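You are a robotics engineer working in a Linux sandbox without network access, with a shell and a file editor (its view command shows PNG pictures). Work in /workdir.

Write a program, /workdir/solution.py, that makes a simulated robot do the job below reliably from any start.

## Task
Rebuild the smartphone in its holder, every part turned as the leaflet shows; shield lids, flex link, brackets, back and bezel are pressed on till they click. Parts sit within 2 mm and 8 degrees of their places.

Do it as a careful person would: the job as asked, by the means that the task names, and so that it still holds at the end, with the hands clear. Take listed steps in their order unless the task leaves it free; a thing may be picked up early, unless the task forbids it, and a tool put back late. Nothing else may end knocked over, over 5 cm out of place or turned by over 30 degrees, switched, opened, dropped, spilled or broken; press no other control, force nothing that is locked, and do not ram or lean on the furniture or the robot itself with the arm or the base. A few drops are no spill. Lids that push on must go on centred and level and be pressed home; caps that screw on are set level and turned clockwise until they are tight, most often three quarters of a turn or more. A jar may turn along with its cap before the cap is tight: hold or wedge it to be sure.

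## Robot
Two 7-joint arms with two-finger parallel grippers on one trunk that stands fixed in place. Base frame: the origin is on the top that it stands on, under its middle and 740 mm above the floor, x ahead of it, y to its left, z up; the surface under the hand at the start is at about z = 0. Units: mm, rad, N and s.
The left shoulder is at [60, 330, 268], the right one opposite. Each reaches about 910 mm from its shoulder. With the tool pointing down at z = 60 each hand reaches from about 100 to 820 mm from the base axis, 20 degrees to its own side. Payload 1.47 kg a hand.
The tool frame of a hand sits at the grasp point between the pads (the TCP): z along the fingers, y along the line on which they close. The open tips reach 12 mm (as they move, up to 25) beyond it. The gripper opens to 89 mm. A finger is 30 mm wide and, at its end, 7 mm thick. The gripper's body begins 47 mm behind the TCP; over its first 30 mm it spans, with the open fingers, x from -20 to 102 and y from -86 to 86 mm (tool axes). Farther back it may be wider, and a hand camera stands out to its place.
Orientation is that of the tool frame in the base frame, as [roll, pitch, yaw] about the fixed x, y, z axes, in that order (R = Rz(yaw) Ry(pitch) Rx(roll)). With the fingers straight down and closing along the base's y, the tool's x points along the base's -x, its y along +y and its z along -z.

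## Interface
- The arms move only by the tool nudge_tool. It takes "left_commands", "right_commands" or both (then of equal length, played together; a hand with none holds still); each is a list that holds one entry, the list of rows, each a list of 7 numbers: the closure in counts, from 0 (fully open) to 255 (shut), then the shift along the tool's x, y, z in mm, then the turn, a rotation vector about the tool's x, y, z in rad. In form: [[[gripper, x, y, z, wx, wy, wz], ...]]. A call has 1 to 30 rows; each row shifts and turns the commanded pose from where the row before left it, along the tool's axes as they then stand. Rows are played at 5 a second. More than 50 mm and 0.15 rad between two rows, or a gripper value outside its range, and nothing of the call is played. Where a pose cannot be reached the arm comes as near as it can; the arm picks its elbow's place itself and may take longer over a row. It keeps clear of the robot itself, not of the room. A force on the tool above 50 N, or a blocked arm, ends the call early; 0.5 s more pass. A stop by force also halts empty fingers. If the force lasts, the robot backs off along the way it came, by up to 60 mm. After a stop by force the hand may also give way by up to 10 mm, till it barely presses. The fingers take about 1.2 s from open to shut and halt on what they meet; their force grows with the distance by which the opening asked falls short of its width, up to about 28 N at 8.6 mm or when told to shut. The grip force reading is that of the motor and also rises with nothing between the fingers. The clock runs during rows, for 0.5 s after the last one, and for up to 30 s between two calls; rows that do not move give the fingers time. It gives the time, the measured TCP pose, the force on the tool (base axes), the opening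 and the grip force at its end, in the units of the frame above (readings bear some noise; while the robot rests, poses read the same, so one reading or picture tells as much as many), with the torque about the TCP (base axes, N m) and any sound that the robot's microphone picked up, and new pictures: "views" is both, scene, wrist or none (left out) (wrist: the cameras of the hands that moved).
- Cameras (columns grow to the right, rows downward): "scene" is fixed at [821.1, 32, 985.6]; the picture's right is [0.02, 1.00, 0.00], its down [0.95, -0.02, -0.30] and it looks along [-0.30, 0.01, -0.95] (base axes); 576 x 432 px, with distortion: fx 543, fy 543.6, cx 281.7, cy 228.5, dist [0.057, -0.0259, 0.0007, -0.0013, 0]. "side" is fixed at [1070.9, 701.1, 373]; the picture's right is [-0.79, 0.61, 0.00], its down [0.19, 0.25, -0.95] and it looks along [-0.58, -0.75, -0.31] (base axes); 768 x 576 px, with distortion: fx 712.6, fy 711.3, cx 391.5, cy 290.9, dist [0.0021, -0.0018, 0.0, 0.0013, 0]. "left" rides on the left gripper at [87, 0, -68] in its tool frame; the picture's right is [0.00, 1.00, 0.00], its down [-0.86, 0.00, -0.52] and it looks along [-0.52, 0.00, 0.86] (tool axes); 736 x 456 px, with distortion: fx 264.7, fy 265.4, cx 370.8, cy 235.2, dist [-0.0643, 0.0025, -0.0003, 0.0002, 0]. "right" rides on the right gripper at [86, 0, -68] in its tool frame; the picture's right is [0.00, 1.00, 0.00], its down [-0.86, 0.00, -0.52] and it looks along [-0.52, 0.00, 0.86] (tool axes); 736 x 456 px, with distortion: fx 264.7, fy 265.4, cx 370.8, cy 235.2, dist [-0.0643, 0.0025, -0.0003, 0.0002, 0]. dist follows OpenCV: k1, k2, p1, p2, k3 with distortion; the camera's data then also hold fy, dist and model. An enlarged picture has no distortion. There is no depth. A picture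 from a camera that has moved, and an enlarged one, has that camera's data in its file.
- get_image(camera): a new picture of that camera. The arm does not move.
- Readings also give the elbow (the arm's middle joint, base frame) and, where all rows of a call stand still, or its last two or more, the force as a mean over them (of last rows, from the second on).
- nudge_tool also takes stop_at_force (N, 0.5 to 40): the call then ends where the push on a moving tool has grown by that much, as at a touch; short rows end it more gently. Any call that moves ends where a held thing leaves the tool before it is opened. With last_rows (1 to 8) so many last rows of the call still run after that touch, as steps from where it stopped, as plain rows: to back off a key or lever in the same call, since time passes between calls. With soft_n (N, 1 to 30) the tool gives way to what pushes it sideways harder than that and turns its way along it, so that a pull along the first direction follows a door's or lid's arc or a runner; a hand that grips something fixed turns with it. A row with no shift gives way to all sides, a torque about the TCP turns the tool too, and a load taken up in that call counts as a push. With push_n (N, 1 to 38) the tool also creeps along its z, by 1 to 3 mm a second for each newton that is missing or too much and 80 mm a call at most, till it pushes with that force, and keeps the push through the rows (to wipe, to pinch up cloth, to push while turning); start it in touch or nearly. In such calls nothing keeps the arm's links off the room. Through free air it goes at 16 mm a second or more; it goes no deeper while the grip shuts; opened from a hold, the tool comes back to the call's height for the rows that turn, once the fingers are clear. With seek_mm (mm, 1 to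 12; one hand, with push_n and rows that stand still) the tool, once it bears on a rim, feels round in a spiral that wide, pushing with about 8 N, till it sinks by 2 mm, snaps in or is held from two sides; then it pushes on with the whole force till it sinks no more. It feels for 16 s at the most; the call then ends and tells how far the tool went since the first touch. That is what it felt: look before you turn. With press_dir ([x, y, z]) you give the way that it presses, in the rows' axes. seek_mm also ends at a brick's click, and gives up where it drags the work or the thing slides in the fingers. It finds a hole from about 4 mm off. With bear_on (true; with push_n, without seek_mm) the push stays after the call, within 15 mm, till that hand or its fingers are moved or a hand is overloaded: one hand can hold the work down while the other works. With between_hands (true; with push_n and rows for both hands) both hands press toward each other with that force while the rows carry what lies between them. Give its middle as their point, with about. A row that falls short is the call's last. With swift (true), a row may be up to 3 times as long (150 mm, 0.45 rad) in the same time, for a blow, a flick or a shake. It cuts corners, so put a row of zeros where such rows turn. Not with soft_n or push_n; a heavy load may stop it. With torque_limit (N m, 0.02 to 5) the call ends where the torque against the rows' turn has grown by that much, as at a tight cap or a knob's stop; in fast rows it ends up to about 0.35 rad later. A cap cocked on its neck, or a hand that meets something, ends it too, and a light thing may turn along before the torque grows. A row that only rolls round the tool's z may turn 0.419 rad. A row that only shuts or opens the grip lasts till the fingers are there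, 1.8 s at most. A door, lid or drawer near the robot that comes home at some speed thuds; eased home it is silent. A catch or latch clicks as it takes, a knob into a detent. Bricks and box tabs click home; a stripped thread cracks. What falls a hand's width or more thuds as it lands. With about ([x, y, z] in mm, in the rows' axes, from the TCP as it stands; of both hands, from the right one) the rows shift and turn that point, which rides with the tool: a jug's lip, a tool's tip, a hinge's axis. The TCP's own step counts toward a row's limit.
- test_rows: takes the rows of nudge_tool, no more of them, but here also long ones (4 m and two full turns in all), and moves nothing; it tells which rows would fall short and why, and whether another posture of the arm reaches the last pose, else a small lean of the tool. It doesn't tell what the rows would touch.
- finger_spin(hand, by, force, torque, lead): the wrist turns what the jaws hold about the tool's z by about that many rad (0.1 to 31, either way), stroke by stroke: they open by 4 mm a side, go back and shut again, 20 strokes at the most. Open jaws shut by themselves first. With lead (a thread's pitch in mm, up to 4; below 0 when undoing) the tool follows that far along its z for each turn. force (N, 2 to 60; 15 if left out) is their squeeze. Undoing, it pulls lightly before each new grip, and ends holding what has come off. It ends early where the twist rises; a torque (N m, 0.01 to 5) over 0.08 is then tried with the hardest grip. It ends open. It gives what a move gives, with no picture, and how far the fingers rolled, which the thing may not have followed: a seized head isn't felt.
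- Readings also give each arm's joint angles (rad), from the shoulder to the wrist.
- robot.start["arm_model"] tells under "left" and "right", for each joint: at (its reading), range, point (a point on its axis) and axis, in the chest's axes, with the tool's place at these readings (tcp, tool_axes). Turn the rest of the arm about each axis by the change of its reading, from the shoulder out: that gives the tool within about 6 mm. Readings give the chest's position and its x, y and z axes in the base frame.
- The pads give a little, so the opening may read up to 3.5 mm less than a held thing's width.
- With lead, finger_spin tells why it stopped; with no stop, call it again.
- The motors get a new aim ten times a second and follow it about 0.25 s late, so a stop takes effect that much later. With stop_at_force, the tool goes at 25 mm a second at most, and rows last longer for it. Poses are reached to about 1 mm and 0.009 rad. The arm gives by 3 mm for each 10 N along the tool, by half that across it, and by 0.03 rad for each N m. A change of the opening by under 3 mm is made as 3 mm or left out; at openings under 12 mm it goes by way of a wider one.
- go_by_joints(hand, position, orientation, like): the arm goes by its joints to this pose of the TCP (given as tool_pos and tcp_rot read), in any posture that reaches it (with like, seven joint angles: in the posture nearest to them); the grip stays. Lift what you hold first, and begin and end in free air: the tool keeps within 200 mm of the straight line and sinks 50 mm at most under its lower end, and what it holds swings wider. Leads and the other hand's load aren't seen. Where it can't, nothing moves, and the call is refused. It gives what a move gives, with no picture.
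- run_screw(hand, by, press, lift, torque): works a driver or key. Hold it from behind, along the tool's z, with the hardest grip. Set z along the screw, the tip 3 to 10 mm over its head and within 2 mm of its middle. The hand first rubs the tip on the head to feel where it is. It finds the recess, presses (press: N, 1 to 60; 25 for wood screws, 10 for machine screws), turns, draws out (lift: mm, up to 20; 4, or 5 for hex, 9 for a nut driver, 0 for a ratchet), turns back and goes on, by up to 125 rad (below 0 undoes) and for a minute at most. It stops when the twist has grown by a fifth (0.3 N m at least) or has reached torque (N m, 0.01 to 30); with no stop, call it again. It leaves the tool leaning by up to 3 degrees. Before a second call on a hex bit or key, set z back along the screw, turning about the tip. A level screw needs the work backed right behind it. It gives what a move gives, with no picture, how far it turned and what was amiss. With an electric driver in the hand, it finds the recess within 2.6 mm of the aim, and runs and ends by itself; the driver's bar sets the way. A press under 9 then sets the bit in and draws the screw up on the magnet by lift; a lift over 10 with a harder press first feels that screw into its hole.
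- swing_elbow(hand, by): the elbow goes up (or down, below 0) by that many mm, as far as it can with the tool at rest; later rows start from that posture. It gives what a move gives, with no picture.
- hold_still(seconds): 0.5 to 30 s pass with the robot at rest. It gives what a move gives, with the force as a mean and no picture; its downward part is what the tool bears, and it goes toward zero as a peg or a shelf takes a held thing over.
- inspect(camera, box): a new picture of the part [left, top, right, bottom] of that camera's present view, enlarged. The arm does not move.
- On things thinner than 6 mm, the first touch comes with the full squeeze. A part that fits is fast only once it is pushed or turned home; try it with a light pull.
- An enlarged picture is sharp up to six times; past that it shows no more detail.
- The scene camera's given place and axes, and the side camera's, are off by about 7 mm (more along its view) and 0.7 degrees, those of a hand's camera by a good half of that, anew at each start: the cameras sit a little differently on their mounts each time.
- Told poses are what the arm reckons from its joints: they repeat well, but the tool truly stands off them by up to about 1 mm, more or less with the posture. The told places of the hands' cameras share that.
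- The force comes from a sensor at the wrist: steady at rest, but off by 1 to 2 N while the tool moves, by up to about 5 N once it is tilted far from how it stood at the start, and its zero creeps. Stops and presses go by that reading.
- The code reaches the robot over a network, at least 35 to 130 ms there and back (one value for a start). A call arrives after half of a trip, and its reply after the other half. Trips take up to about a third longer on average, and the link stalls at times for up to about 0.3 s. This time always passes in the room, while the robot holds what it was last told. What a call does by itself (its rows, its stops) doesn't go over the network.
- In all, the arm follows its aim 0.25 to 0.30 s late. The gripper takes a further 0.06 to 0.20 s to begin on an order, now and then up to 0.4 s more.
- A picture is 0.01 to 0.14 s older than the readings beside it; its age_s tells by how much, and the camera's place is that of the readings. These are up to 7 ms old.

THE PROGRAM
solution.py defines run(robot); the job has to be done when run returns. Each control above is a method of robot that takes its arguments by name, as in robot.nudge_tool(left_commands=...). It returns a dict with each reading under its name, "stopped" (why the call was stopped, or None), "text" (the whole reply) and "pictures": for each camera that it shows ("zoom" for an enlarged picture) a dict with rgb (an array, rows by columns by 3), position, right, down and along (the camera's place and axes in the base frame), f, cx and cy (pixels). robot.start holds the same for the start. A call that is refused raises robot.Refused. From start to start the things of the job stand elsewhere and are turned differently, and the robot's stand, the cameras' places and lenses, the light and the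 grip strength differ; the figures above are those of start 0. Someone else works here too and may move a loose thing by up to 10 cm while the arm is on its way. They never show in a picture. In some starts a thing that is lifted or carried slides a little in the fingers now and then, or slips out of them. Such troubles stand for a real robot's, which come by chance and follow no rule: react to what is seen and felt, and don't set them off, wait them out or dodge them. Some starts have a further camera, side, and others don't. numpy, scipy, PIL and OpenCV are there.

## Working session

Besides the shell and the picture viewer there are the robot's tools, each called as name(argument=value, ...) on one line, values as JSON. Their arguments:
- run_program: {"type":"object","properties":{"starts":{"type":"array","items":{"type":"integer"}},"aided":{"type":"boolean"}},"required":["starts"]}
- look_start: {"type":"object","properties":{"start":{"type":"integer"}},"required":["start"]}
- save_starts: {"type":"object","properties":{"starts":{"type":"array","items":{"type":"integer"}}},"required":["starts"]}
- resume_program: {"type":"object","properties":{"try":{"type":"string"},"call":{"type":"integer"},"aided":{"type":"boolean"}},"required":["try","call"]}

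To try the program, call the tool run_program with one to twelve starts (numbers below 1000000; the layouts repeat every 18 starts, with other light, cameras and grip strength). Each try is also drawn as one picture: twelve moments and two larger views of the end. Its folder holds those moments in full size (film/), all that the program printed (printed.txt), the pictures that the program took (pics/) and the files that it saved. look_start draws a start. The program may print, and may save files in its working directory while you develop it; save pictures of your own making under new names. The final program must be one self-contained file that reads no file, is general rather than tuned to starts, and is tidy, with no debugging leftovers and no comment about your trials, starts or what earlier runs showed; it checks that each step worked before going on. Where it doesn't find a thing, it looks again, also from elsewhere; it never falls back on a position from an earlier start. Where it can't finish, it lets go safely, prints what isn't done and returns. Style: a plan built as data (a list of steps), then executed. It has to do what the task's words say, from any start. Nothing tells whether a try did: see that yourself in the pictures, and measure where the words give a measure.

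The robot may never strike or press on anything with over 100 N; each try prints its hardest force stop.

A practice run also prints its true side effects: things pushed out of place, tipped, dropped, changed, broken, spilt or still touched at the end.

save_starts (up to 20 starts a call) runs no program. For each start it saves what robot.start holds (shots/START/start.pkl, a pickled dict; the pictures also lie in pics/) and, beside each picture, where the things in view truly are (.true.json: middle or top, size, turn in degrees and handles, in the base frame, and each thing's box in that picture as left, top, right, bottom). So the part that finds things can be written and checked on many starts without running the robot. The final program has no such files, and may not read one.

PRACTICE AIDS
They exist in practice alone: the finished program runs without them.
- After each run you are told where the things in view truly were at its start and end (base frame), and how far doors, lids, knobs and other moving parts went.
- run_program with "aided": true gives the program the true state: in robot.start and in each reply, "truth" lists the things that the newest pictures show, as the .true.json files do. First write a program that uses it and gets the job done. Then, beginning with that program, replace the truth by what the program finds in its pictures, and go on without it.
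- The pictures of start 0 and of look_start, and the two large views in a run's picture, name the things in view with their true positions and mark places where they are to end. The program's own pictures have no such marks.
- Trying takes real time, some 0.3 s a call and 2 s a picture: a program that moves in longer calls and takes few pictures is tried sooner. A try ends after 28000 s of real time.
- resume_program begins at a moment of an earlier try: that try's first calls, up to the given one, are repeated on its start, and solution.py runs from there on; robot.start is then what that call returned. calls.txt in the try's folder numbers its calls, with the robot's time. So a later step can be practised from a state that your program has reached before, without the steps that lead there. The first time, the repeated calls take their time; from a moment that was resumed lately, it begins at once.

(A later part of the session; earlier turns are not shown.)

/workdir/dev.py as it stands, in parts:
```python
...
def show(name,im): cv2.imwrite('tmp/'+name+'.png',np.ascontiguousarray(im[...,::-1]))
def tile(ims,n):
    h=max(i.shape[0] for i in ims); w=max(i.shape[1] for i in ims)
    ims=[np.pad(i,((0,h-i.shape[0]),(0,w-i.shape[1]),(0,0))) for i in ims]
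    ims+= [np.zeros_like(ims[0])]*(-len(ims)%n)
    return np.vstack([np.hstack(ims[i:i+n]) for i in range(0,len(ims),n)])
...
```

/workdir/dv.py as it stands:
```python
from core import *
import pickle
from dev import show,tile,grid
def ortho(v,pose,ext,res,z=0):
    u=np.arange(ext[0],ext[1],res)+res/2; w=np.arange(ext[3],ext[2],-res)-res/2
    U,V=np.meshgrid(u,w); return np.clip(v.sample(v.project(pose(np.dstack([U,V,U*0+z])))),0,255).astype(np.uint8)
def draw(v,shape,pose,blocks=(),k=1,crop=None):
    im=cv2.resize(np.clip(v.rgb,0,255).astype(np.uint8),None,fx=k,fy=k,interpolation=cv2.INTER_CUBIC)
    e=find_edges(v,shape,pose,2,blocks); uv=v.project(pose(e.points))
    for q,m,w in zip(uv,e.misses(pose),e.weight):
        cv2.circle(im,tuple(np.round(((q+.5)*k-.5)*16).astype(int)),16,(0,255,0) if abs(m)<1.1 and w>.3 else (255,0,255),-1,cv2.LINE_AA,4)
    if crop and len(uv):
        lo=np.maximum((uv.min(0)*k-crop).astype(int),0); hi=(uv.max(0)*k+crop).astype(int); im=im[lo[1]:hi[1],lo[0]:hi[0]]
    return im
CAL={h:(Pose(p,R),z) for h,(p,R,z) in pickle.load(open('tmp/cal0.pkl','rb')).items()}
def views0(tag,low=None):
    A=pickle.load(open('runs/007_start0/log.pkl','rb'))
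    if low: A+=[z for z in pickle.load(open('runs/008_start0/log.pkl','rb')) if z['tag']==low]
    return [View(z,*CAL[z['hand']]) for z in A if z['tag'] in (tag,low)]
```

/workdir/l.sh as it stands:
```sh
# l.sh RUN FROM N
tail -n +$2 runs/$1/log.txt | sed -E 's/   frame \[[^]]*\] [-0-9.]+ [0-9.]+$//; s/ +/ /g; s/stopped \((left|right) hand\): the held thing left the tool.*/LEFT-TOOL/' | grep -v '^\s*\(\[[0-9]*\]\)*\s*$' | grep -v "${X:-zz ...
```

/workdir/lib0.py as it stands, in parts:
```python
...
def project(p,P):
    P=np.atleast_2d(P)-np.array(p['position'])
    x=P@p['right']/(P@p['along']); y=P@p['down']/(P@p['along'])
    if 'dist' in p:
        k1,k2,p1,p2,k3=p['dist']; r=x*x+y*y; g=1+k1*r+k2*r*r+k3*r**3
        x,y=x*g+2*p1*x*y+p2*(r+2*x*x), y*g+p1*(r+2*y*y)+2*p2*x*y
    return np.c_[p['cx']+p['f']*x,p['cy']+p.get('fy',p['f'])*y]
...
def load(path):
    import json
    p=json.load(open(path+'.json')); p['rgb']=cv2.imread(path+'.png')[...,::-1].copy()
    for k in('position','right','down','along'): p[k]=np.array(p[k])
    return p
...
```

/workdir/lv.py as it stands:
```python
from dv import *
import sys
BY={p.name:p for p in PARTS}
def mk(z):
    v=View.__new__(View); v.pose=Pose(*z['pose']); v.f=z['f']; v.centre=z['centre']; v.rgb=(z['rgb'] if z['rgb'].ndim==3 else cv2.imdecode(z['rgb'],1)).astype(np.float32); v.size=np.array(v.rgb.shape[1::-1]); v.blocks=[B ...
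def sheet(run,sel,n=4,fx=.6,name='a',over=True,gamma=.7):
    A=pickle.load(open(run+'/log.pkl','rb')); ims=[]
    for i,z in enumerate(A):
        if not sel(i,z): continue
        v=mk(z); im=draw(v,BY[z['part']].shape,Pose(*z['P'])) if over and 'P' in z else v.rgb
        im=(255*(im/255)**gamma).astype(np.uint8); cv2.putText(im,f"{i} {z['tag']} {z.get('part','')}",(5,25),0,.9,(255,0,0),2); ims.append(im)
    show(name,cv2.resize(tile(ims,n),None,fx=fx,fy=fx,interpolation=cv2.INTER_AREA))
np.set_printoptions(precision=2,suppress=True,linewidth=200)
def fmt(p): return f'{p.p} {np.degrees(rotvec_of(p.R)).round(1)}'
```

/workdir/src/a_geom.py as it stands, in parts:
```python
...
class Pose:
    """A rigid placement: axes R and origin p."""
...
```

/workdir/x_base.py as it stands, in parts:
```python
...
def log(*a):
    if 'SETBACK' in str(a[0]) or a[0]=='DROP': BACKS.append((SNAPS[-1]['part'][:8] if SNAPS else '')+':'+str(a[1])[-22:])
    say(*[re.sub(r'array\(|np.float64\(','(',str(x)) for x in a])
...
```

```bash
cd /workdir; W=230 sh l.sh 039_start4 65 36; echo ....; grep -n -B14 -A6 "passed its" runs/039_start4/log.txt | sed -n '40,120p' | cut -c1-220; grep -c "passed its" runs/03[79]*/log.txt
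```

```text
== front camera 254.7
[47] truth [381.0, -205.0, 7.0] tilt 0 yaw -3.0
[48] close front camera [ 381.62 -203.87 8.45] [('front cam', ([ 380.91, -204.6 , 7.09]), 0, (0.92), (0.0))]
 choose right costs [0.0, -1.0] 3.01 w 10 tool [-10.5 0. 27.32] [180. -0. 0.] seat True lift 1.8 -inf tips False
[49][50] refit [-0.06 0.11 0. ] 1.0
 touch True -0.07 [-1.4 -0.6 2.9]
 depth error 0.18
[51] refit [0.18 0.18 0. ] 1.0
 shut 10.0 17.7 [-0.1 -0.3 0.3]
 held [-0.17 -0.04 -0.01] [0.13 0.93 0.1 ] 0.93 10.0
[52] held [ 0.05 0. -0. ] [ 0.58 -0.01 -0.03] 0.95 10.0
[54] steer 0.42 [ 0. -0. -5.] [ 2. -1. 0.] 
 resight [-0.06 -0.34 0.01]
 steer 0.11 [-0. -0. -1.] [0. 0. 0.] 
 resight [-0.05 0.11 -0.04]
 steer 0.07 [-0. -0. 0.] [0. 0. 0.] 
 steered [ 0.05 -0.05 3.26] [-0.6 -0.9 -0.2]
 down [0.39 0.01 2.44] 0.41 2.4
 seen [ 0.24 -0.05 2.5 ] 0.27
 TEXT 285.9 stops so far: 1, the hardest at 50 N
 TEXT 285.9 stopped in row 1 (right hand): the force on the tool passed its limit at 50 N (the readings are from after the stop); the commanded pose is now the measured one
[56] seat front camera [ 0.05 0.32 -0.03] [ 0.1 0.1 -0. ] 0.32 0.83
== wide camera 292.0
[57] truth [374.0, 10.0, 7.0] tilt 0 yaw 92.0
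[58] close wide camera [374.33 10.38 7.65] [('wide came', ([373.77, 10.72, 7.54]), 0, (0.95), (0.0))]
 choose right costs [0.0, -1.0] 2.93 w 12 tool [-10.5 0. 26.58] [180. -0. 0.] seat True lift 2.6 -inf tips False
[59][60] refit [0.36 0.04 0. ] 0.98
 touch True 0.14 [-1.1 -1. 2.6]
 depth error -0.43
[61] refit [-0.15 -0.03 0. ] 0.88
 shut 12.0 16.1 [-0.2 -0.2 0. ]
 held [ 0.02 -0.1 0. ] [-0.17 0.15 -0.23] 0.86 12.0
[62] held [0.06 0.04 0. ] [0.47 0.11 0.16] 1.0 12.0
[64] steer 0.2 [ 0. -0. -5.] [1. 1. 0.] 
 resight [-0.05 -0.23 0.05]
 steer 0.28 [ 0. -0. 0.] [ 1. -1. 0.] 
....
913-[1026][1027]  close antenna [521.23  81.63  30.91] [('antenna', ([521.11,  82.2 ,  32.21]), 0, (0.32), (0.0))]
914-[1028]  close antenna [521.23  81.63  30.91] [('antenna', ([521.08,  82.23,  30.56]), 178, (0.45), (0.0))]
915-[1029]comb [521.23  81.63   4.26] [(([519.,  83.,  18.]), 174, 1.0, (0.0)), (([524.,  77.,  18.]), 84, 0.87, (0.0)), (([521.,  82.,  33.]), 177, 0.85, (0.0)), (([524.,  76.,  19.]), 84, 0.83, (0.0)), (([501., 121.,  
916-[1030][1031]  close antenna [518.69  83.24  18.03] [('antenna', ([520.92,  82.14,  30.94]), 0, (0.36), (0.0))]
917-[1032]  close antenna [518.69  83.24  18.03] [('antenna', ([520.92,  82.18,  30.78]), 178, (0.6), (0.0))]
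918-   frame [-0.35 -0.27 -0.02] 0.04 0.8
919-   frame [-0.01  0.12 -0.01] 0.02 0.85
920-   frame [ 0.14 -0.06  0.04] -0.03 0.88
921-  on frame [-40.21 -20.94   5.3 ] [163.7 -74.3   0.1] 0.99
922- choose left costs [25.76, 23.91] SHOVE [503.01  90.59  55.25] [  63.4 -168.4   -0. ] [513.56  78.57  55.25]
923:[1033]      TEXT 5996.6 stopped in row 3 (left hand): the force on the tool passed its limit at 50 N (the readings are from after the stop); the commanded pose is now the measured one
924:  shoved [ 1.09 -0.69 -0.43] -0.28 stopped in row 3 (left hand): the force on the tool passed its limit at 50 N (the readings are from after the stop); the commanded pose is now the measured one
925-== antenna 5997.8
926-[1034] truth [521.0, 82.0, 31.0] tilt 180 yaw 42.0
927-[1035]  close antenna [521.91  81.63  30.54] [('antenna', ([520.89,  81.8 ,  29.69]), 0, (0.32), (0.0))]
928-[1036]  close antenna [521.91  81.63  30.54] [('antenna', ([521.1 ,  82.01,  30.67]), 172, (0.61), (0.0))]
929-   frame [-0.14 -0.37 -0.03] -0.06 0.81
930-   frame [ 0.21  0.43 -0.  ] 0.01 0.84
--
962-  on frame [-40.08 -21.27   5.25] [-164.4   72.8    1.6] 0.98
963- choose left costs [27.55, 28.16] 0.56 w 20 tool [-11.93   0.11 -21.27] [  1.6  -0.4 180. ] seat False lift 0.0 0.0 tips True
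964-[1050][1051]  refit [ 0.11 -0.12  0.  ] 1.0
965-  above wanted 3.55
966-SETBACK the fingers met something
967-== antenna 6109.6
968-[1052][1053][1054]  close antenna [521.97  81.5   31.06] [('antenna', ([521.79,  81.3 ,  30.25]), 177, (0.46), (0.1))]
969-[1055]comb [521.97  81.5    4.26] [(([520.,  82.,  18.]), 174, 1.0, (0.1)), (([523.,  81.,  33.]), 179, 0.89, (0.1)), (([526.,  76.,  19.]), 87, 0.75, (0.0)), (([502., 121.,  33.]), 167, 0.55, (0.0)), (([502., 121., 
970-[1056][1057][1058]  close antenna [519.91  82.46  18.23] [('antenna', ([521.83,  81.63,  30.93]), 179, (0.6), (0.1))]
971-   frame [ 0.25 -0.02  0.01] 0.03 0.78
972-   frame [-0.21  0.25  0.07] -0.18 0.93
973-   frame [ 0.02 -0.22  0.09] 0.19 0.95
974-  on frame [-40.15 -21.1    5.13] [164.2 -73.    2.1] 0.94
975- choose left costs [30.55, 30.0] SHOVE [503.65  89.71  55.25] [  64.3 -168.1   -0. ] [514.34  77.8   55.25]
976:[1059]      TEXT 6184.0 stopped in row 3 (left hand): the force on the tool passed its limit at 50 N (the readings are from after the stop); the commanded pose is now the measured one
977:  shoved [ 2.25 -2.31  0.87] 1.22 stopped in row 3 (left hand): the force on the tool passed its limit at 50 N (the readings are from after the stop); the commanded pose is now the measured one
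978-== antenna 6185.2
979-[1060] truth [519.0, 84.0, 31.0] tilt 180 yaw 40.0
980-[1061]  close antenna [523.59  79.67  31.41] [('antenna', ([519.4 ,  84.44,  30.94]), 0, (0.3), (0.1))]
981-[1062]  close antenna [523.59  79.67  31.41] [('antenna', ([519.18,  84.57,  30.66]), 177, (0.62), (0.1))]
982-   frame [ 0.21 -0.05  0.03] -0.1 0.91
983-   frame [-0.    0.12  0.01] -0.21 0.9
runs/037_start37/log.txt:0
runs/037_start38/log.txt:0
runs/037_start39/log.txt:0
runs/037_start41/log.txt:0
runs/037_start43/log.txt:0
runs/037_start44/log.txt:0
runs/037_start45/log.txt:0
runs/037_start46/log.txt:0
runs/037_start47/log.txt:0
runs/037_start48/log.txt:0
runs/037_start50/log.txt:0
runs/037_start52/log.txt:1
runs/039_start0/log.txt:0
runs/039_start10/log.txt:0
runs/039_start13/log.txt:0
runs/039_start14/log.txt:0
runs/039_start15/log.txt:4
runs/039_start16/log.txt:0
runs/039_start17/log.txt:0
runs/039_start3/log.txt:0
runs/039_start4/log.txt:7
runs/039_start5/log.txt:0
runs/039_start6/log.txt:0
runs/039_start7/log.txt:0
```

```bash
cd /workdir; W=250 X=steer sh l.sh 039_start10 266 22; echo ...; W=250 X=steer sh l.sh 039_start10 516 26; echo ...;  W=250 X=steer sh l.sh 039_start17 48 22;  echo ...; W=250 X=steer sh l.sh 039_start3 303 26
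```

```text
== ringer 665.5
[124] truth [630.0, 18.0, 7.0] tilt 0 yaw 137.0
[125] close ringer [629.7 17.77 9.46] [('ringer', ([629.81, 16.93, 7.6 ]), 0, (0.86), (0.0))]
 choose left costs [0.05, -0.96] 2.11 w 16 tool [-1.5 0. 27.15] [180. -0. 0.] seat True lift 2.1 -inf tips False
[126][127] refit [ 3.74 -15.28 -0. ] 0.02
SETBACK it is no longer there
== ringer 681.0
[128] truth [605.0, -55.0, 7.0] tilt 0 yaw 138.0
[129][130] close ringer [629.81 16.93 7.6 ] []
[131]survey 16.93284250910543 72 [('ringer', ([605., -55.]), 0.92)]
[135][136][137] close ringer [604.71 -54.91 8.98] [('ringer', ([604.2 , -55.42, 7.05]), 0, (0.9), (0.0))]
 choose right costs [0.2, -0.8] 2.11 w 16 tool [-1.5 0. 27.15] [ 0. 180. 0.] seat True lift 2.1 -inf tips False
[138][139] refit [1.84 0.68 0. ] 1.0
 touch True 1.08 [-0.2 -0.3 2.7]
 depth error 0.22
[140] refit [-0.8 0.95 -0. ] 1.0
 shut 15.9 16.5 [0.4 0.1 0.3]
 held [-0.12 -0.02 0. ] [-0.33 -0.25 -0.1 ] 1.0 15.9
[141]DROP ringer 0.47 [16.83 34.97 18.1 ]
SETBACK dropped for practice
== ringer 754.2
[142] truth [526.0, -10.0, 33.0] tilt 169 yaw 131.0
...
== small shield lid 1139.6
[217] truth [610.0, -190.0, 15.0] tilt 0 yaw 90.0
[218] close small shield lid [ 610.77 -190.1 15.55] [('small shi', ([ 611.33, -190.27, 15.86]), 0, (0.92), (0.0))]
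 choose right costs [0.0, -1.0] 2.26 w 15 tool [-0. -4.5 24.84] [127.3 127.3 0. ] seat True lift 2.2 -inf tips False
[219][220] refit [ 0.36 0.11 -0. ] 1.0
 touch True -0.2 [-0.6 0.3 2.4]
 depth error -0.11
[221] refit [-0.35 -0.06 -0. ] 1.0
 shut 14.9 16.4 [0.3 0.4 0. ]
 held [-0.12 -0.02 0. ] [-0.66 -0.1 -0.19] 1.0 14.9
[222] TEXT 1166.0 stopped in row 1 (right hand): the held thing left the tool; the commanded pose is now the measured one
SETBACK the right arm was stopped: stopped in row 1 (right hand): the held thing left the tool; the commanded pose is now the measured one
== small shield lid 1169.0
[223] truth [618.0, -189.0, 10.0] tilt 90 yaw 89.0
comb [ 611.35 -189.72 5.01] [(([ 618., -190., 5.]), 84, 0.77, 0.25), (([ 618., -190., 5.]), 96, 0.77, 0.25), (([ 609., -131., 6.]), 177, 0.49, 0.0), (([ 609., -131., 6.]), 177, 0.48, 0.0), (([ 609., -125., 6.]), 0, 0.4, (0.0))]
[224][225][226] close small shield lid [ 618.11 -190.38 5.13] [('small shi', ([ 618.83, -189.56, 10.06]), 90, (0.81), 0.25)]
 choose right costs [0.42] 0.42 w 15 tool [-0.02 23.83 11.51] [ 69.3 -69.3 69.3] seat False lift 0.0 0.0 tips True
[227][228] refit [-0.26 0.22 -0. ] 1.0
 touch True 0.6 [-0.4 0.2 2.5]
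 depth error -0.2
 shut 14.9 16.3 [0.3 0.1 0. ]
 aside 2.57 [ 615.84 -317.72 28.07] [ 85.4 -80.7 61.6] [-0. 0. 0.]
 down True [0.26 0.22 2.93] [-0.9 -0.6 2.8] [ 0.45 0.98 -0.04 1.49 -1.06 1.51 2.51]
== small shield lid 1224.2
[229] truth [616.0, -336.0, 6.0] tilt 0 yaw 4.0
comb [ 617.34 -337.67 5.01] [(([ 618., -336., 8.]), 0, 0.91, (0.0)), (([ 617., -336., 5.]), 17, 0.91, (0.0)), (([ 617., -337., 6.]), 17, 0.91, (0.0)), (([ 618., -336., 8.]), 0, 0.9, (0.0)), (([ 617., -336., 5.]), 20, 0.9, (0.0))]
...
 choose left costs [0.2, -0.89] 2.91 w 9 tool [ 6. -0. 26.28] [180. -0. 0.] seat True lift 2.8 -inf tips False
[48][49] refit [-1.69 2.31 0. ] 0.06
SETBACK it is no longer there
== earpiece 316.1
[50] truth [608.0, 184.0, 7.0] tilt 0 yaw -24.0
[51][52] close earpiece [632.48 124.24 7.2 ] [('earpiece', ([615.97, 131.15, 6.21]), 0, (0.14), (0.0))]
[53]comb [632.48 124.24 4.73] [(([608., 185., 6.]), 10, 0.98, (0.0)), (([608., 185., 6.]), 9, 0.97, (0.0)), (([606., 186., 5.]), 22, 0.91, (0.0)), (([589., 103., 35.]), 86, 0.84, (0.0)), (([589., 103., 35.]), 94, 0.84, (0.0))]
[54][55][56] close earpiece [607.6 185.21 6.4 ] [('earpiece', ([607.79, 184.69, 7.13]), 0, (0.9), (0.0))]
 choose left costs [0.0, -1.0] 2.8 w 12 tool [ 0. 0. 26.38] [ 127.3 -127.3 -0. ] seat True lift 2.8 -inf tips False
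[57][58] refit [-0.3 0.3 0. ] 1.0
 touch True -0.02 [-0.7 0.3 2.4]
 depth error 0.33
[59] refit [ 0.33 -0.27 0. ] 0.92
 shut 12.0 16.7 [-0.4 -0.2 -0.7]
 held [-0.24 0.04 -0. ] [ 0.85 -0.31 -0.06] 1.0 12.0
[60] held [ 0.05 -0. -0. ] [ 0.04 -0.32 0.02] 0.95 12.0
 resight [ 0.01 -0.07 -0.16]
 resight [0.15 0.28 0.22]
 resight [ 0.08 -0.29 -0.13]
 down [-0.14 -0.08 3.59] 0.15 2.5
 seen [-0.09 -0.08 3.54] 0.1
[64] seat earpiece [ 0.29 -0.07 -0.13] [-1.1 -0.4 0.9] 0.37 0.94
...
== antenna 752.6
 jump cost 1.8 [([ 0.4 , -0.62, -0.6 , 2.1 , -0.34, 1.58, 0.29])] [360. 480. 360.]
[143] truth [630.0, -243.0, 5.0] tilt 15 yaw 103.0
[144] close antenna [ 630.76 -243.96 6.76] [('antenna', ([ 630.42, -243.35, 7.55]), 0, (0.95), (0.0))]
 choose right costs [0.15, 0.5] 0.15 w 20 tool [-6.05 0.01 26.44] [ 0. 179.9 -0. ] seat False lift 0.0 0.0 tips False
[145][146] refit [-0.77 2.83 0. ] 0.29
SETBACK it is no longer there
== antenna 773.7
[147][148][149] close antenna [ 630.42 -243.35 7.55] [('antenna', ([ 630.28, -243.17, 5.73]), 15, (0.82), (0.05))]
 choose right costs [0.89] 0.89 w 20 tool [ 7.12 5.34 23.08] [ 0.6 -175.6 22. ] seat False lift 0.0 0.0 tips False
[150][151] refit [ 0.21 -0.11 0. ] 1.0
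 touch True 4.32 [-1.2 -0.4 3. ]
 above wanted 2.4
SETBACK the fingers met something
== antenna 799.6
[152][153][154] close antenna [ 630.28 -243.17 5.73] [('antenna', ([ 630.65, -243.34, 6.23]), 15, (0.66), (0.1))]
 choose right costs [3.81, 4.78] 0.5 w 8 tool [ 1.25 -2.95 27.16] [ 117.8 -118.6 11.8] seat False lift 0.0 0.0 tips False
[155][156] refit [0.24 0.09 0. ] 0.96
 touch True 3.73 [-1.2 -0.4 3. ]
 depth error -0.33
 shut 8.0 20.3 [-0.3 1.3 3. ]
 aside 7.14 [ 578.11 -325.81 33.73] [180. 0.7 0. ] [-0. -0. 0.]
 down True [ 0.39 0.41 -0.23] [-1.2 -0.3 3. ] [ 0.01 0.45 -0. 2.05 0. 0.64 -0.01]
== antenna 833.2
[157] truth [567.0, -326.0, 7.0] tilt 0 yaw 91.0
[158] close antenna [ 569.39 -325.64 9.83] [('antenna', ([ 568.41, -325.76, 7.52]), 0, (0.92), (0.0))]
```

```bash
cd /workdir; grep -n -B14 -A4 "passed its" runs/037_start52/log.txt | cut -c1-200; grep -n " 28[3-7]\.. s" runs/039_start4/calls.txt; cat runs/039_start4/printed.txt | head -20
```

```text
539-[432]  held [-0.06  0.21 -0.  ] [-0.13 -0.51  0.22] 0.97 9.9
540-[433]  held [-0.   -0.06 -0.  ] [-0.03 -0.34 -0.02] 0.92 9.9
541-   frame [ 0.76 -0.3   0.21] 0.1 0.85
542-[434]     steer 0.72 0.02 [-0. -1. -5.] [ 2. -3.  1.]
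543-     steer 0.56 0.12 [ 1.  1. -0.] [-2.  3. -1.]
544-     steer 0.16 0.12 [0. 0. 0.] [0. 1. 1.]
545-     steer 0.19 0.07 [-0.  0.  0.] [ 1.  0. -1.]
546-     steer 1.09 0.1 [-1. -1.  0.] [-1. -2.  1.]
547-  steered [-1.06  0.46  3.9 ] [-0.8 -0.   0.4]
548-     down [-0.96  0.36  2.4 ] 1.0 1.7
549-     steer 1.0 0.07 [1. 1. 1.] [ 0.  3. -1.]
550-     steer 0.61 0.1 [-0.  0. -1.] [-2. -3.  0.]
551-     steer 0.25 0.05 [-0. -1. -0.] [4. 1. 0.]
552-      TEXT 2278.9 stops so far: 1, the hardest at 60 N
553:      TEXT 2278.9 stopped in row 3 (left hand): the force on the tool passed its limit at 60 N (the readings are from after the stop); the commanded pose is now the measured one
554-     steer 1.6 0.09 [-2.  0. -1.] [-3. -2.  0.]
555-     steer 0.88 0.08 [ 2. -0.  1.] [-2.  5.  1.]
556-  steered [-0.52 -0.1   3.82] [1.3 1.5 0.5]
557-     down [-0.42 -0.3   2.72] 0.48 0.8
191:191 283.4 s nudge_tool
192:192 283.5 s inspect
193:193 284.7 s nudge_tool
194:194 284.8 s inspect
195:195 285.9 s nudge_tool
196:196 287.1 s nudge_tool
Could not fit the antenna: the fingers met something.
Not done: fit the antenna; fit the fingerprint sensor; check the parts in the frame; fit the main board; fit the battery; fit the small shield lid; fit the large shield lid; fit the flex link; fit the black bracket; fit the silver bracket; fit the back; fit the bezel
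real | 10590 | cpu | 2735 | 29 | setbacks | charging:charging board | charging:dropped for practice | charging: fingers met something | charging: fingers met something | charging: fingers met something | charging: fingers met something
```

```bash
cd /workdir; for r in 039_start10 039_start13 039_start17 039_start3 039_start6; do echo "#### $r"; grep -B10 -A12 "fingers lost it" runs/$r/log.txt | grep -v "frame \[" | sed -E 's/ +/ /g' | cut -c1-200 | head -24; done
```

```text
#### 039_start10
 press 0.03 [-3.8 2. 20.6] True 
== bezel 1839.6
[315][316] close bezel [595.84 329.46 14.71] [('bezel', ([595.26, 329.06, 14.56]), 0, (0.62), (0.0))]
[317] close bezel [595.84 329.46 14.71] [('bezel', ([595.35, 329.02, 14.7 ]), 0, (0.73), (0.0))]
 choose left costs [0.0, -1.0] 1.9 w 17 tool [ 0. 0. 24.46] [ 0. 180. 0.] seat True lift 1.9 -inf tips False
[318][319] refit [ 0.26 0.32 -0. ] 0.93
 touch True 0.27 [-1.9 -0.3 1.8]
 depth error -0.05
[320] refit [-0.16 -0.06 0. ] 0.94
 shut 15.1 1.5 [-2.7 -0.9 0.6]
SETBACK the fingers lost it
== bezel 1872.4
[321][322][323] close bezel [595.35 329.02 14.7 ] [('bezel', ([592.27, 329.08, 14.81]), 0, (0.74), (0.05))]
 choose left costs [0.29, -0.72] 1.93 w 33 tool [-0. -3. 23.94] [127.3 127.3 0. ] seat True lift 1.9 -1.2 tips False
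[324][325] refit [ 0.01 0.02 -0. ] 0.99
 touch True 0.1 [-2. -0.3 2.1]
 depth error -0.04
[326] refit [-0.01 0.03 -0. ] 0.97
 shut 32.7 18.0 [-1.3 -0.6 -0.8]
 held [-0.06 0.05 -0. ] [-0.45 -0.01 -0.06] 0.92 32.7
[327]DROP bezel 0.51 [-158.91 46.36 23.18]
SETBACK dropped for practice
== bezel 1911.2
#### 039_start13
== earpiece 250.0
[49] truth [364.0, -204.0, 7.0] tilt 0 yaw -1.0
comb [ 368.02 -176.75 4.16] [(([ 362., -205., 3.]), 12, 0.92, (0.0)), (([ 362., -205., 4.]), 14, 0.92, (0.0)), (([ 363., -205., 5.]), 11, 0.85, (0.0)), (([ 363., -204., 5.]), 12, 0.78, (0.0)), (([ 363
[50][51][52] close earpiece [ 362.29 -205.07 3.45] [('earpiece', ([ 363.43, -204.13, 6.96]), 1, (0.77), (0.0))]
 choose right costs [0.0, -1.0] 2.8 w 12 tool [ 0. 0. 26.38] [ 127.3 -127.3 -0. ] seat True lift 2.8 -inf tips False
[53][54] refit [ 0.02 -0.27 0. ] 0.94
 touch True 1.12 [1.6 0.4 2.7]
 depth error -0.4
[55] refit [ 0.22 -0.97 0. ] 0.81
 shut 10.5 0.2 [-0.9 -0.2 3.6]
SETBACK the fingers lost it
== earpiece 291.5
[56][57][58] close earpiece [ 363.43 -204.13 6.96] [('earpiece', ([ 363.78, -203.93, 6.82]), 1, (0.76), (0.05))]
 choose right costs [1.04, -0.01] 2.83 w 9 tool [-3. 0. 26.28] [180. -0. 0.] seat True lift 2.8 -inf tips False
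[59][60] refit [ 0.39 -0.25 0. ] 0.91
 touch True 0.18 [-1.1 -0.4 3. ]
 depth error 0.33
[61] refit [ 0.11 -0.18 0. ] 0.94
 shut 9.2 18.2 [0. 0.4 0.3]
 held [-0.1 -0.02 -0. ] [ 0.05 0.34 -0.06] 0.72 9.2
[62] held [ 0.02 -0.03 0. ] [-0.3 0.12 -0.09] 0.8 8.9
[64] steer 0.59 [ 0. 0. -5.] [-3. -1. -1.] 
#### 039_start17
== large shield lid 1629.5
[283] truth [570.0, -3.0, 6.0] tilt 0 yaw 51.0
comb [570.7 66.09 4.73] [(([570., -4., 3.]), 171, 1.0, 0.0), (([570., -3., 4.]), 11, 0.95, (0.0)), (([570., -3., 3.]), 0, 0.84, (0.0)), (([570., -4., 3.]), 7, 0.81, (0.0)), (([570., -3., 3.]), 0, 0.81
[284][285][286] close large shield lid [569.58 -3.57 3.34] [('large shi', ([570.5 , -2.49, 6.55]), 0, (0.82), (0.0))]
 choose right costs [0.04, -0.56] 2.53 w 20 tool [ -0. -10.5 24.85] [127.3 127.3 0. ] seat True lift 2.2 -inf tips False
[287][288] refit [-2.21 1.21 -0. ] 0.79
 touch True -2.02 [ 0.1 -0.2 3. ]
 depth error -0.16
[289] refit [-0.02 0.02 -0. ] 0.82
 shut 18.5 0.0 [0.7 0.5 2. ]
SETBACK the fingers lost it
== large shield lid 1702.4
[290][291][292] close large shield lid [570.5 -2.49 6.55] [('large shi', ([569.37, -1.82, 3.73]), 0, (0.79), (0.05))]
 choose right costs [1.52, 3.24] 0.04 w 13 tool [-2.99 -0.01 24.81] [-180. 0. 0.] seat False lift 0.0 0.0 tips False
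[293][294] refit [-0.22 -0.5 0. ] 1.0
 touch True 0.86 [-0.1 -0.5 2.8]
 depth error -1.01
 shut 12.8 16.2 [0. 0. 3.2]
 aside -1.0 [609.99 -32.88 39.42] [127.2 127.3 0. ] [-0. -0. 0.]
 down True [-0.19 0.38 -1.12] [0.1 0.3 2.9] [ 0.5 0.74 -0.01 1.53 0.01 0.86 -1.08]
== large shield lid 1739.0
[295] truth [610.0, -30.0, 15.0] tilt 0 yaw 90.0
[296] close large shield lid [609.78 -28.8 12.43] [('large shi', ([609.73, -28.97, 12.09]), 0, (0.84), (0.0))]
#### 039_start3
== flex link 1396.7
[250] truth [457.0, 84.0, 17.0] tilt 0 yaw 93.0
comb [456.33 60.92 4.21] [(([458., 81., 32.]), 14, 0.8, (0.0)), (([457., 84., 19.]), 22, 0.77, (0.0)), (([457., 87., 6.]), 18, 0.73, (0.0)), (([457., 84., 18.]), 13, 0.73, (0.0)), (([457., 84., 18.]),
[251][252][253] close flex link [458.27 81.42 31.65] [('flex link', ([457.05, 84.03, 17.87]), 0, (0.83), (0.0))]
 choose left costs [0.46, -2.71] 3.63 w 11 tool [ -0. -48.75 24.55] [ 127.3 -127.3 -0. ] seat True lift 3.3 -inf tips False
[254][255] refit [-0.45 -0.36 -0. ] 0.94
 depth error -0.72
[256] refit [0.35 0.03 0. ] 0.97
 TEXT 1434.0 stopped in row 1 (left hand): the held thing left the tool; the commanded pose is now the measured one
 shut 9.6 0.1 [-1. -0.4 0.9]
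SETBACK the fingers lost it
== flex link 1438.6
 posture off [ 0.44 -0.05 -0.04 2.4 -0. 0.79 -0.95] [ 0.7 -0.06 -0.3 2.4 -0.02 0.8 -0.93]
[257] truth [457.0, 80.0, 17.0] tilt 0 yaw 94.0
[258][259] close flex link [457.05 84.03 17.87] [('flex link', ([457.43, 80.63, 18.16]), 1, (0.85), (0.05))]
 choose left costs [16.11, 5.69, 13.92] SHOVE [506.91 88.91 41.51] [122.4 132. 0. ] [490.95 87.7 41.51]
[260] shoved [-12.01 -0.71 -0.18] -0.36 stopped in row 8 (left hand): the force on the tool changed by as much as was asked; the commanded pose now lies on the row's line, as far along as the tool got
== flex link 1467.6
[261] truth [446.0, 79.0, 17.0] tilt 0 yaw 94.0
[262] close flex link [447.82 79.9 18.16] [('flex link', ([446.67, 79.78, 18.02]), 0, (0.91), (0.0))]
 choose left costs [15.6, 4.87, 11.9] SHOVE [496.11 88.22 41.75] [122.1 132.2 0. ] [480.16 86.96 41.75]
[263] shoved [-4.31 -0.52 -0.49] 0.1 stopped in row 4 (left hand): the force on the tool changed by as much as was asked; the commanded pose now lies on the row's line, as far along as the tool got
== flex link 1491.8
#### 039_start6
 seat main board [-0.17 0.32 -0.08] [-0.1 -0.3 -0.1] 0.37 0.94
 seat battery [ 0.05 -0.04 -0.1 ] [ 0.2 -0.6 -0.1] 0.25 0.95
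== black bracket 1128.0
[208][209] close black bracket [399.28 140.01 16.15] [('black bra', ([399.95, 139.96, 16.19]), 0, (0.87), (0.0))]
 choose left costs [0.0, -4.0] 0.89 w 59.4 tool [ 0. 4.5 22.79] [127.3 127.3 0. ] seat True lift 0.2 -inf tips False
[210][211] refit [-0.2 0.12 0. ] 0.84
 touch True -0.05 [-1.4 1. 3.1]
 depth error -0.43
[212] refit [0.18 0.03 0. ] 0.85
 shut 58.2 1.0 [-1.9 1.2 4.7]
SETBACK the fingers lost it
== black bracket 1157.4
[213][214][215] close black bracket [399.95 139.96 16.19] [('black bra', ([400.19, 140.27, 16.36]), 0, (0.87), (0.05))]
 choose left costs [4.0, 3.58, 0.0] 0.89 w 59.4 tool [ 0. 4.5 22.79] [127.3 127.3 0. ] seat True lift 0.2 -inf tips False
[216][217] refit [ 0.06 -0.42 0. ] 0.85
 touch True -0.08 [-1.8 1.1 2.9]
 depth error -0.49
[218] refit [ 0.4 0.17 -0. ] 0.87
 shut 59.5 18.6 [-0.3 0.6 0.3]
 held [0.12 0.14 0. ] [-0.1 0. 0.01] 0.96 59.5
[219] held [-0. -0.05 0. ] [-0.1 -0.12 -0.01] 0.68 59.5
[221] steer 0.47 [-0. 0. -5.] [ 1. -3. 0.] 
```

```bash
cd /workdir; W=260 X=steer sh l.sh 039_start15 745 48; echo ....; W=200 X=steer sh l.sh 039_start17 751 50 | tail -32
```

```text
[256][257][258] close silver bracket [475.06 195.74 8.04] [('silver br', ([474.67, 196.49, 9.33]), 7, (0.63), (0.05))]
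 choose left costs [4.42, 5.86] 0.42 w 59.4 tool [ 1.91 -3.78 19.66] [ 122.6 -122.9 -4.3] seat False lift 0.0 0.0 tips False
[259][260] refit [-0.05 -0.27 0. ] 0.29
SETBACK it is no longer there
== silver bracket 1559.6
[261][262][263] close silver bracket [474.67 196.49 9.33] [('silver br', ([474.87, 196.73, 9.04]), 12, (0.72), (0.1))]
 choose left costs [4.79, 6.01] 0.79 w 59.4 tool [-2.95 6.37 15.98] [119.9 120.2 11.4] seat False lift 0.0 0.0 tips False
[264][265] refit [-0.02 0.57 -0. ] 0.8
 above wanted 1.19
SETBACK the fingers met something
== silver bracket 1589.0
[266][267][268] close silver bracket [474.87 196.73 9.04] [('silver br', ([474.62, 196.82, 8.91]), 0, (0.54), (0.15000000000000002))]
[269]comb [474.87 196.73 4.02] [(([474., 196., 10.]), 14, 0.96, (0.15000000000000002)), (([473., 198., 7.]), 11, 0.91, (0.15000000000000002)), (([473., 198., 8.]), 35, 0.91, (0.15000000000000002)), (([474., 196., 8.]), 0, 0.84, (0.15000000000000002)), (([475.,
[270][271][272] close silver bracket [474.13 196.21 9.81] [('silver br', ([474.61, 196.73, 8.26]), 0, (0.55), (0.15000000000000002))]
[273][274][275] close silver bracket [501.82 110.94 36.21] [('silver br', ([536.3 , 99.7 , 32.91]), 12, (0.34), (0.0))]
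[276]comb [474.87 196.73 4.02] [(([475., 195., 6.]), 17, 0.91, (0.15000000000000002)), (([474., 197., 7.]), 29, 0.89, (0.15000000000000002)), (([474., 198., 7.]), 34, 0.88, (0.15000000000000002)), (([476., 195., 6.]), 9, 0.83, (0.15000000000000002)), (([475., 
[277][278][279] close silver bracket [474.89 194.97 5.95] [('silver br', ([474.45, 196.74, 8.71]), 13, (0.74), (0.15000000000000002))]
 choose left costs [8.88, 7.68] SHOVE [505.47 171.81 24.77] [172.6 51. 0. ] [496.78 185.25 24.77]
[280]SETBACK the fingers met something
== silver bracket 1686.2
[281][282][283] close silver bracket [474.45 196.74 8.71] [('silver br', ([473.1 , 199.35, 9.38]), 14, (0.58), (0.15000000000000002))]
[284]comb [474.45 196.74 4.02] [(([473., 199., 7.]), 28, 0.97, (0.15000000000000002)), (([472., 200., 6.]), 11, 0.91, (0.15000000000000002)), (([473., 198., 7.]), 31, 0.87, (0.15000000000000002)), (([472., 200., 6.]), 0, 0.87, (0.15000000000000002)), (([472., 
[285][286][287] close silver bracket [472.69 198.79 6.84] [('silver br', ([472.67, 199.48, 8.58]), 15, (0.61), (0.15000000000000002))]
[288][289][290] close silver bracket [421.88 162.31 6.44] [('silver br', ([421.98, 160.73, 6.57]), 0, (0.23), (0.0))]
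[291][292][293] close silver bracket [501.87 112.06 36.46] [('silver br', ([485.58, 128.85, 34.67]), 80, (0.29), (0.0))]
[294][295][296] close silver bracket [549.51 102.69 34.68] [('silver br', ([550.65, 99.64, 33.01]), 0, (0.36), (0.0))]
[297]comb [474.45 196.74 4.02] [(([474., 196., 6.]), 33, 0.91, (0.15000000000000002)), (([473., 198., 4.]), 0, 0.88, (0.15000000000000002)), (([472., 199., 6.]), 19, 0.87, (0.15000000000000002)), (([472., 199., 6.]), 22, 0.86, (0.15000000000000002)), (([471., 
[298][299][300] close silver bracket [474.02 196.07 5.95] [('silver br', ([472.36, 199.92, 8.48]), 14, (0.69), (0.15000000000000002))]
 choose left costs [10.06, 9.4] SHOVE [460.81 192.77 24.31] [157.2 -87.6 0. ] [474.42 201.19 24.31]
[301]SETBACK the fingers met something
== silver bracket 1798.4
[302][303][304] close silver bracket [472.36 199.92 8.48] [('silver br', ([472.62, 199.87, 8.7 ]), 15, (0.69), (0.15000000000000002))]
 choose left costs [9.73, 10.05] 0.65 w 59.4 tool [-2.97 0.43 16.38] [116.2 118. 4.3] seat False lift 0.0 0.0 tips False
[305][306] refit [ 0.21 0. -0. ] 0.78
 above wanted 1.27
SETBACK the fingers met something
== silver bracket 1828.1
[307][308][309] close silver bracket [472.62 199.87 8.7 ] [('silver br', ([472.09, 200.69, 8.18]), 0, (0.56), (0.2))]
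[310]comb [472.62 199.87 4.02] [(([473., 199., 7.]), 27, 0.97, (0.2)), (([472., 200., 7.]), 6, 0.91, (0.2)), (([473., 198., 7.]), 13, 0.9, (0.2)), (([473., 199., 7.]), 0, 0.88, (0.2)), (([472., 200., 7.]), 32, 0.85, (0.2))]
[311][312][313] close silver bracket [472.96 198.66 6.91] [('silver br', ([472.69, 199.29, 9.01]), 0, (0.59), (0.2))]
[314][315][316] close silver bracket [421.5 162.26 6.75] [('silver br', ([435.1 , 157.02, 18.48]), 88, (0.29), (0.0))]
[317][318][319] close silver bracket [476.66 161.47 34.84] [('silver br', ([472.7 , 198.27, 15.79]), 16, (0.5), (0.2))]
[320][321][322] close silver bracket [549.15 102.64 34.51] [('silver br', ([550.68, 98.13, 31.3 ]), 0, (0.45), (0.0))]
[323]comb [472.62 199.87 4.02] [(([475., 195., 6.]), 34, 0.91, (0.2)), (([472., 200., 7.]), 28, 0.91, (0.2)), (([473., 198., 4.]), 0, 0.88, (0.2)), (([473., 198., 4.]), 0, 0.88, (0.2)), (([473., 198., 6.]), 15, 0.85, (0.2))]
[324][325][326] close silver bracket [474.53 195.44 5.93] [('silver br', ([472.01, 200.51, 8.62]), 0, (0.56), (0.2))]
[327]survey 199.86575508699818 56 [('silver br', ([474., 199.]), 0.91)]
[334][335][336] close silver bracket [473.65 199.21 13.4 ] [('silver br', ([473.02, 199.27, 10.64]), 8, (0.56), (0.2))]
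[337][338][339] close silver bracket [553.61 97.96 15.85] [('silver br', ([552.09, 99.71, 31.11]), 93, (0.25), (0.0))]
....
SETBACK the fingers met something
== black bracket 1937.8
[329][330][331] close black bracket [427.96 179.33 8.05] [('black bra', ([427.77, 179.24, 7.06]), 0, (0.8), (0.05))]
 choose left costs [5.96, 3.93, 1.74] 1.13 w 59.4 tool [ 0. 10.5 22.79] [ 127.3 -127.3 -0. ] seat True lift 0.0 -inf tips False
[332][333] refit [-0.1 0.15 0. ] 0.83
 touch True 9.15 [-0.3 0.9 2.7]
 above wanted 6.11
SETBACK the fingers met something
== black bracket 1962.1
[334][335][336] close black bracket [427.77 179.24 7.06] [('black bra', ([427.97, 179.5 , 7.34]), 0, (0.84), (0.1))]
 choose left costs [10.1, 4.53, 20.79] SHOVE [411.48 142.28 29.85] [180. -3.9 0. ] [412.18 158.26 29.85]
[337] shoved [ 0.72 16.02 -1.03] -0.78 None
== black bracket 1988.4
[338][339] close black bracket [428.53 192.29 7.34] [('black bra', ([428.48, 193.82, 7.55]), 0, (0.76), (0.0))]
 choose left costs [0.2, -3.78] 0.89 w 59.4 tool [ 0. 4.5 22.79] [ 127.3 -127.3 -0. ] seat True lift 0.2 -inf tips False
[340][341] refit [0.05 0.28 0. ] 0.69
 touch True -0.16 [-1.1 1.8 2.7]
 depth error 0.22
[342] refit [ 0.06 -0.37 -0. ] 0.67
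 shut 59.6 16.6 [0.1 1.3 0.1]
 held [ 0.06 -0.04 0. ] [-0.03 0.12 -0.01] 0.97 59.6
[343] held [0.05 0.06 0. ] [-0.05 -0.03 0.03] 0.92 59.6
 resight [ 0.08 0.19 -0.06]
 resight [-0.12 0.12 0.05]
 resight [-0.04 -0.01 -0.05]
 resight [0.01 0.09 0.02]
 resight [-0.01 -0.23 0.01]
 resight [-0.02 0.14 0.03]
 resight [ 0.03 -0.05 -0.03]
 resight [-0.03 -0.01 0.01]
 resight [ 0.07 -0.02 0.01]
 down [ 0. -0.37 1.36] 0.47 1.8
```

```bash
cd /workdir; python - <<'E'
from lv import *
A=pickle.load(open('runs/039_start10/log.pkl','rb')); B=pickle.load(open('runs/039_start17/log.pkl','rb'))
ims=[]
for L,idx in ((A,(218,224,225,226,228)),(B,(284,285,286,288))):
    for i in idx:
        z=L[i]; v=mk(z); c=v.project(Pose(*z['P']).p+2*Z).astype(int); c=np.clip(c,110,v.size-110)
        im=v.rgb[c[1]-110:c[1]+110,c[0]-110:c[0]+110]; im=cv2.resize(im,None,fx=1.7,fy=1.7); ims.append((255*(np.clip(im,0,255)/255)**.8).astype(np.uint8))
show('a',tile(ims,5))
E
```

```text
(no output)
```

View /workdir/tmp/a.png

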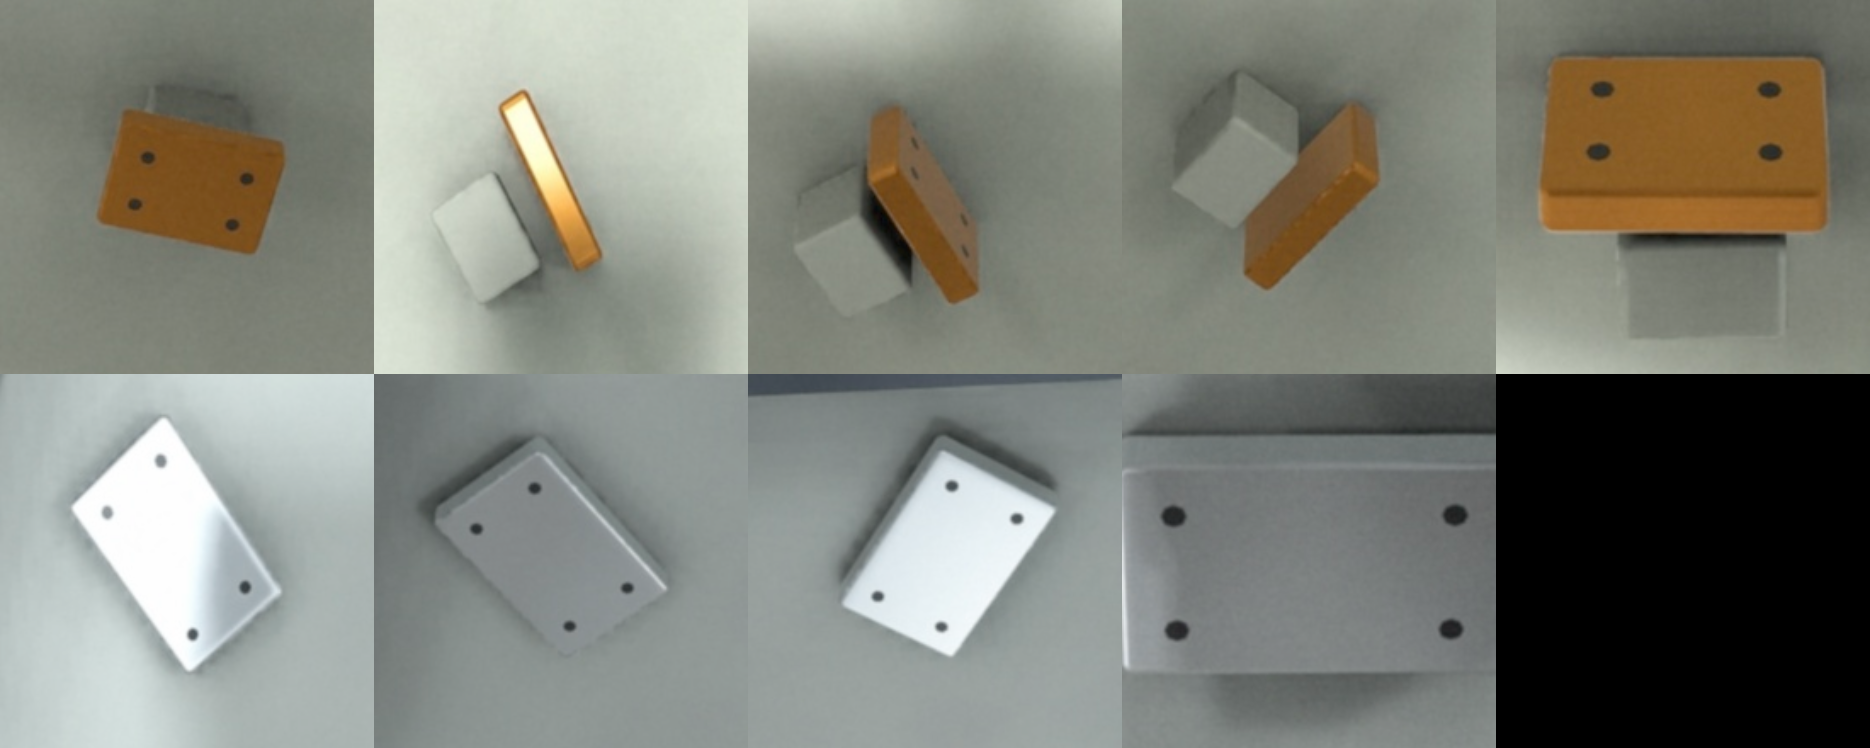

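```bash
cd /workdir; cp -r src old/src_1900; cat ed.py
cat > tmp/e1.py <<'E'
from ed import sub, cut
A,B,K,D,E_,F,G,H,I,J=[f'src/{n}.py' for n in 'a_geom b_model d_0kin d_arm e_sight f_grasp g_bench h_stock i_job j_plan'.split()]
E
ls src; grep -n "def fit\|^class Part\|UPPER_ARM =" src/*
```

```text
def sub(f,a,b,n=1):
    f='/workdir/src/'+f; s=open(f).read(); assert s.count(a)>=1,(f,a); open(f,'w').write(s.replace(a,b) if n==0 else s.replace(a,b,n))
def cut(f,a,b,new):
    f='/workdir/src/'+f; s=open(f).read(); i=s.index(a); j=s.index(b,i) if b else len(s); open(f,'w').write(s[:i]+new+s[j:])
a_geom.py
b_model.py
c_parts.py
d_0kin.py
d_arm.py
e_sight.py
f_grasp.py
g_bench.py
h_stock.py
i_job.py
j_plan.py
src/b_model.py:210:def fit(views, shape, pose, slack=(3, 3, 3, 0.1, 0.1, 0.2), reaches=(6, 3, 2, 1.5), blocks=(), riders=()):
src/c_parts.py:12:class Part:
src/d_0kin.py:6:UPPER_ARM = np.array([(0, -45, z, 68) for z in range(0, 151, 25)] + [(0, 0, z, 55) for z in range(100, 301, 25)])
src/g_bench.py:122:        def fitted(start):
src/j_plan.py:7:    def fit_part(part):
```

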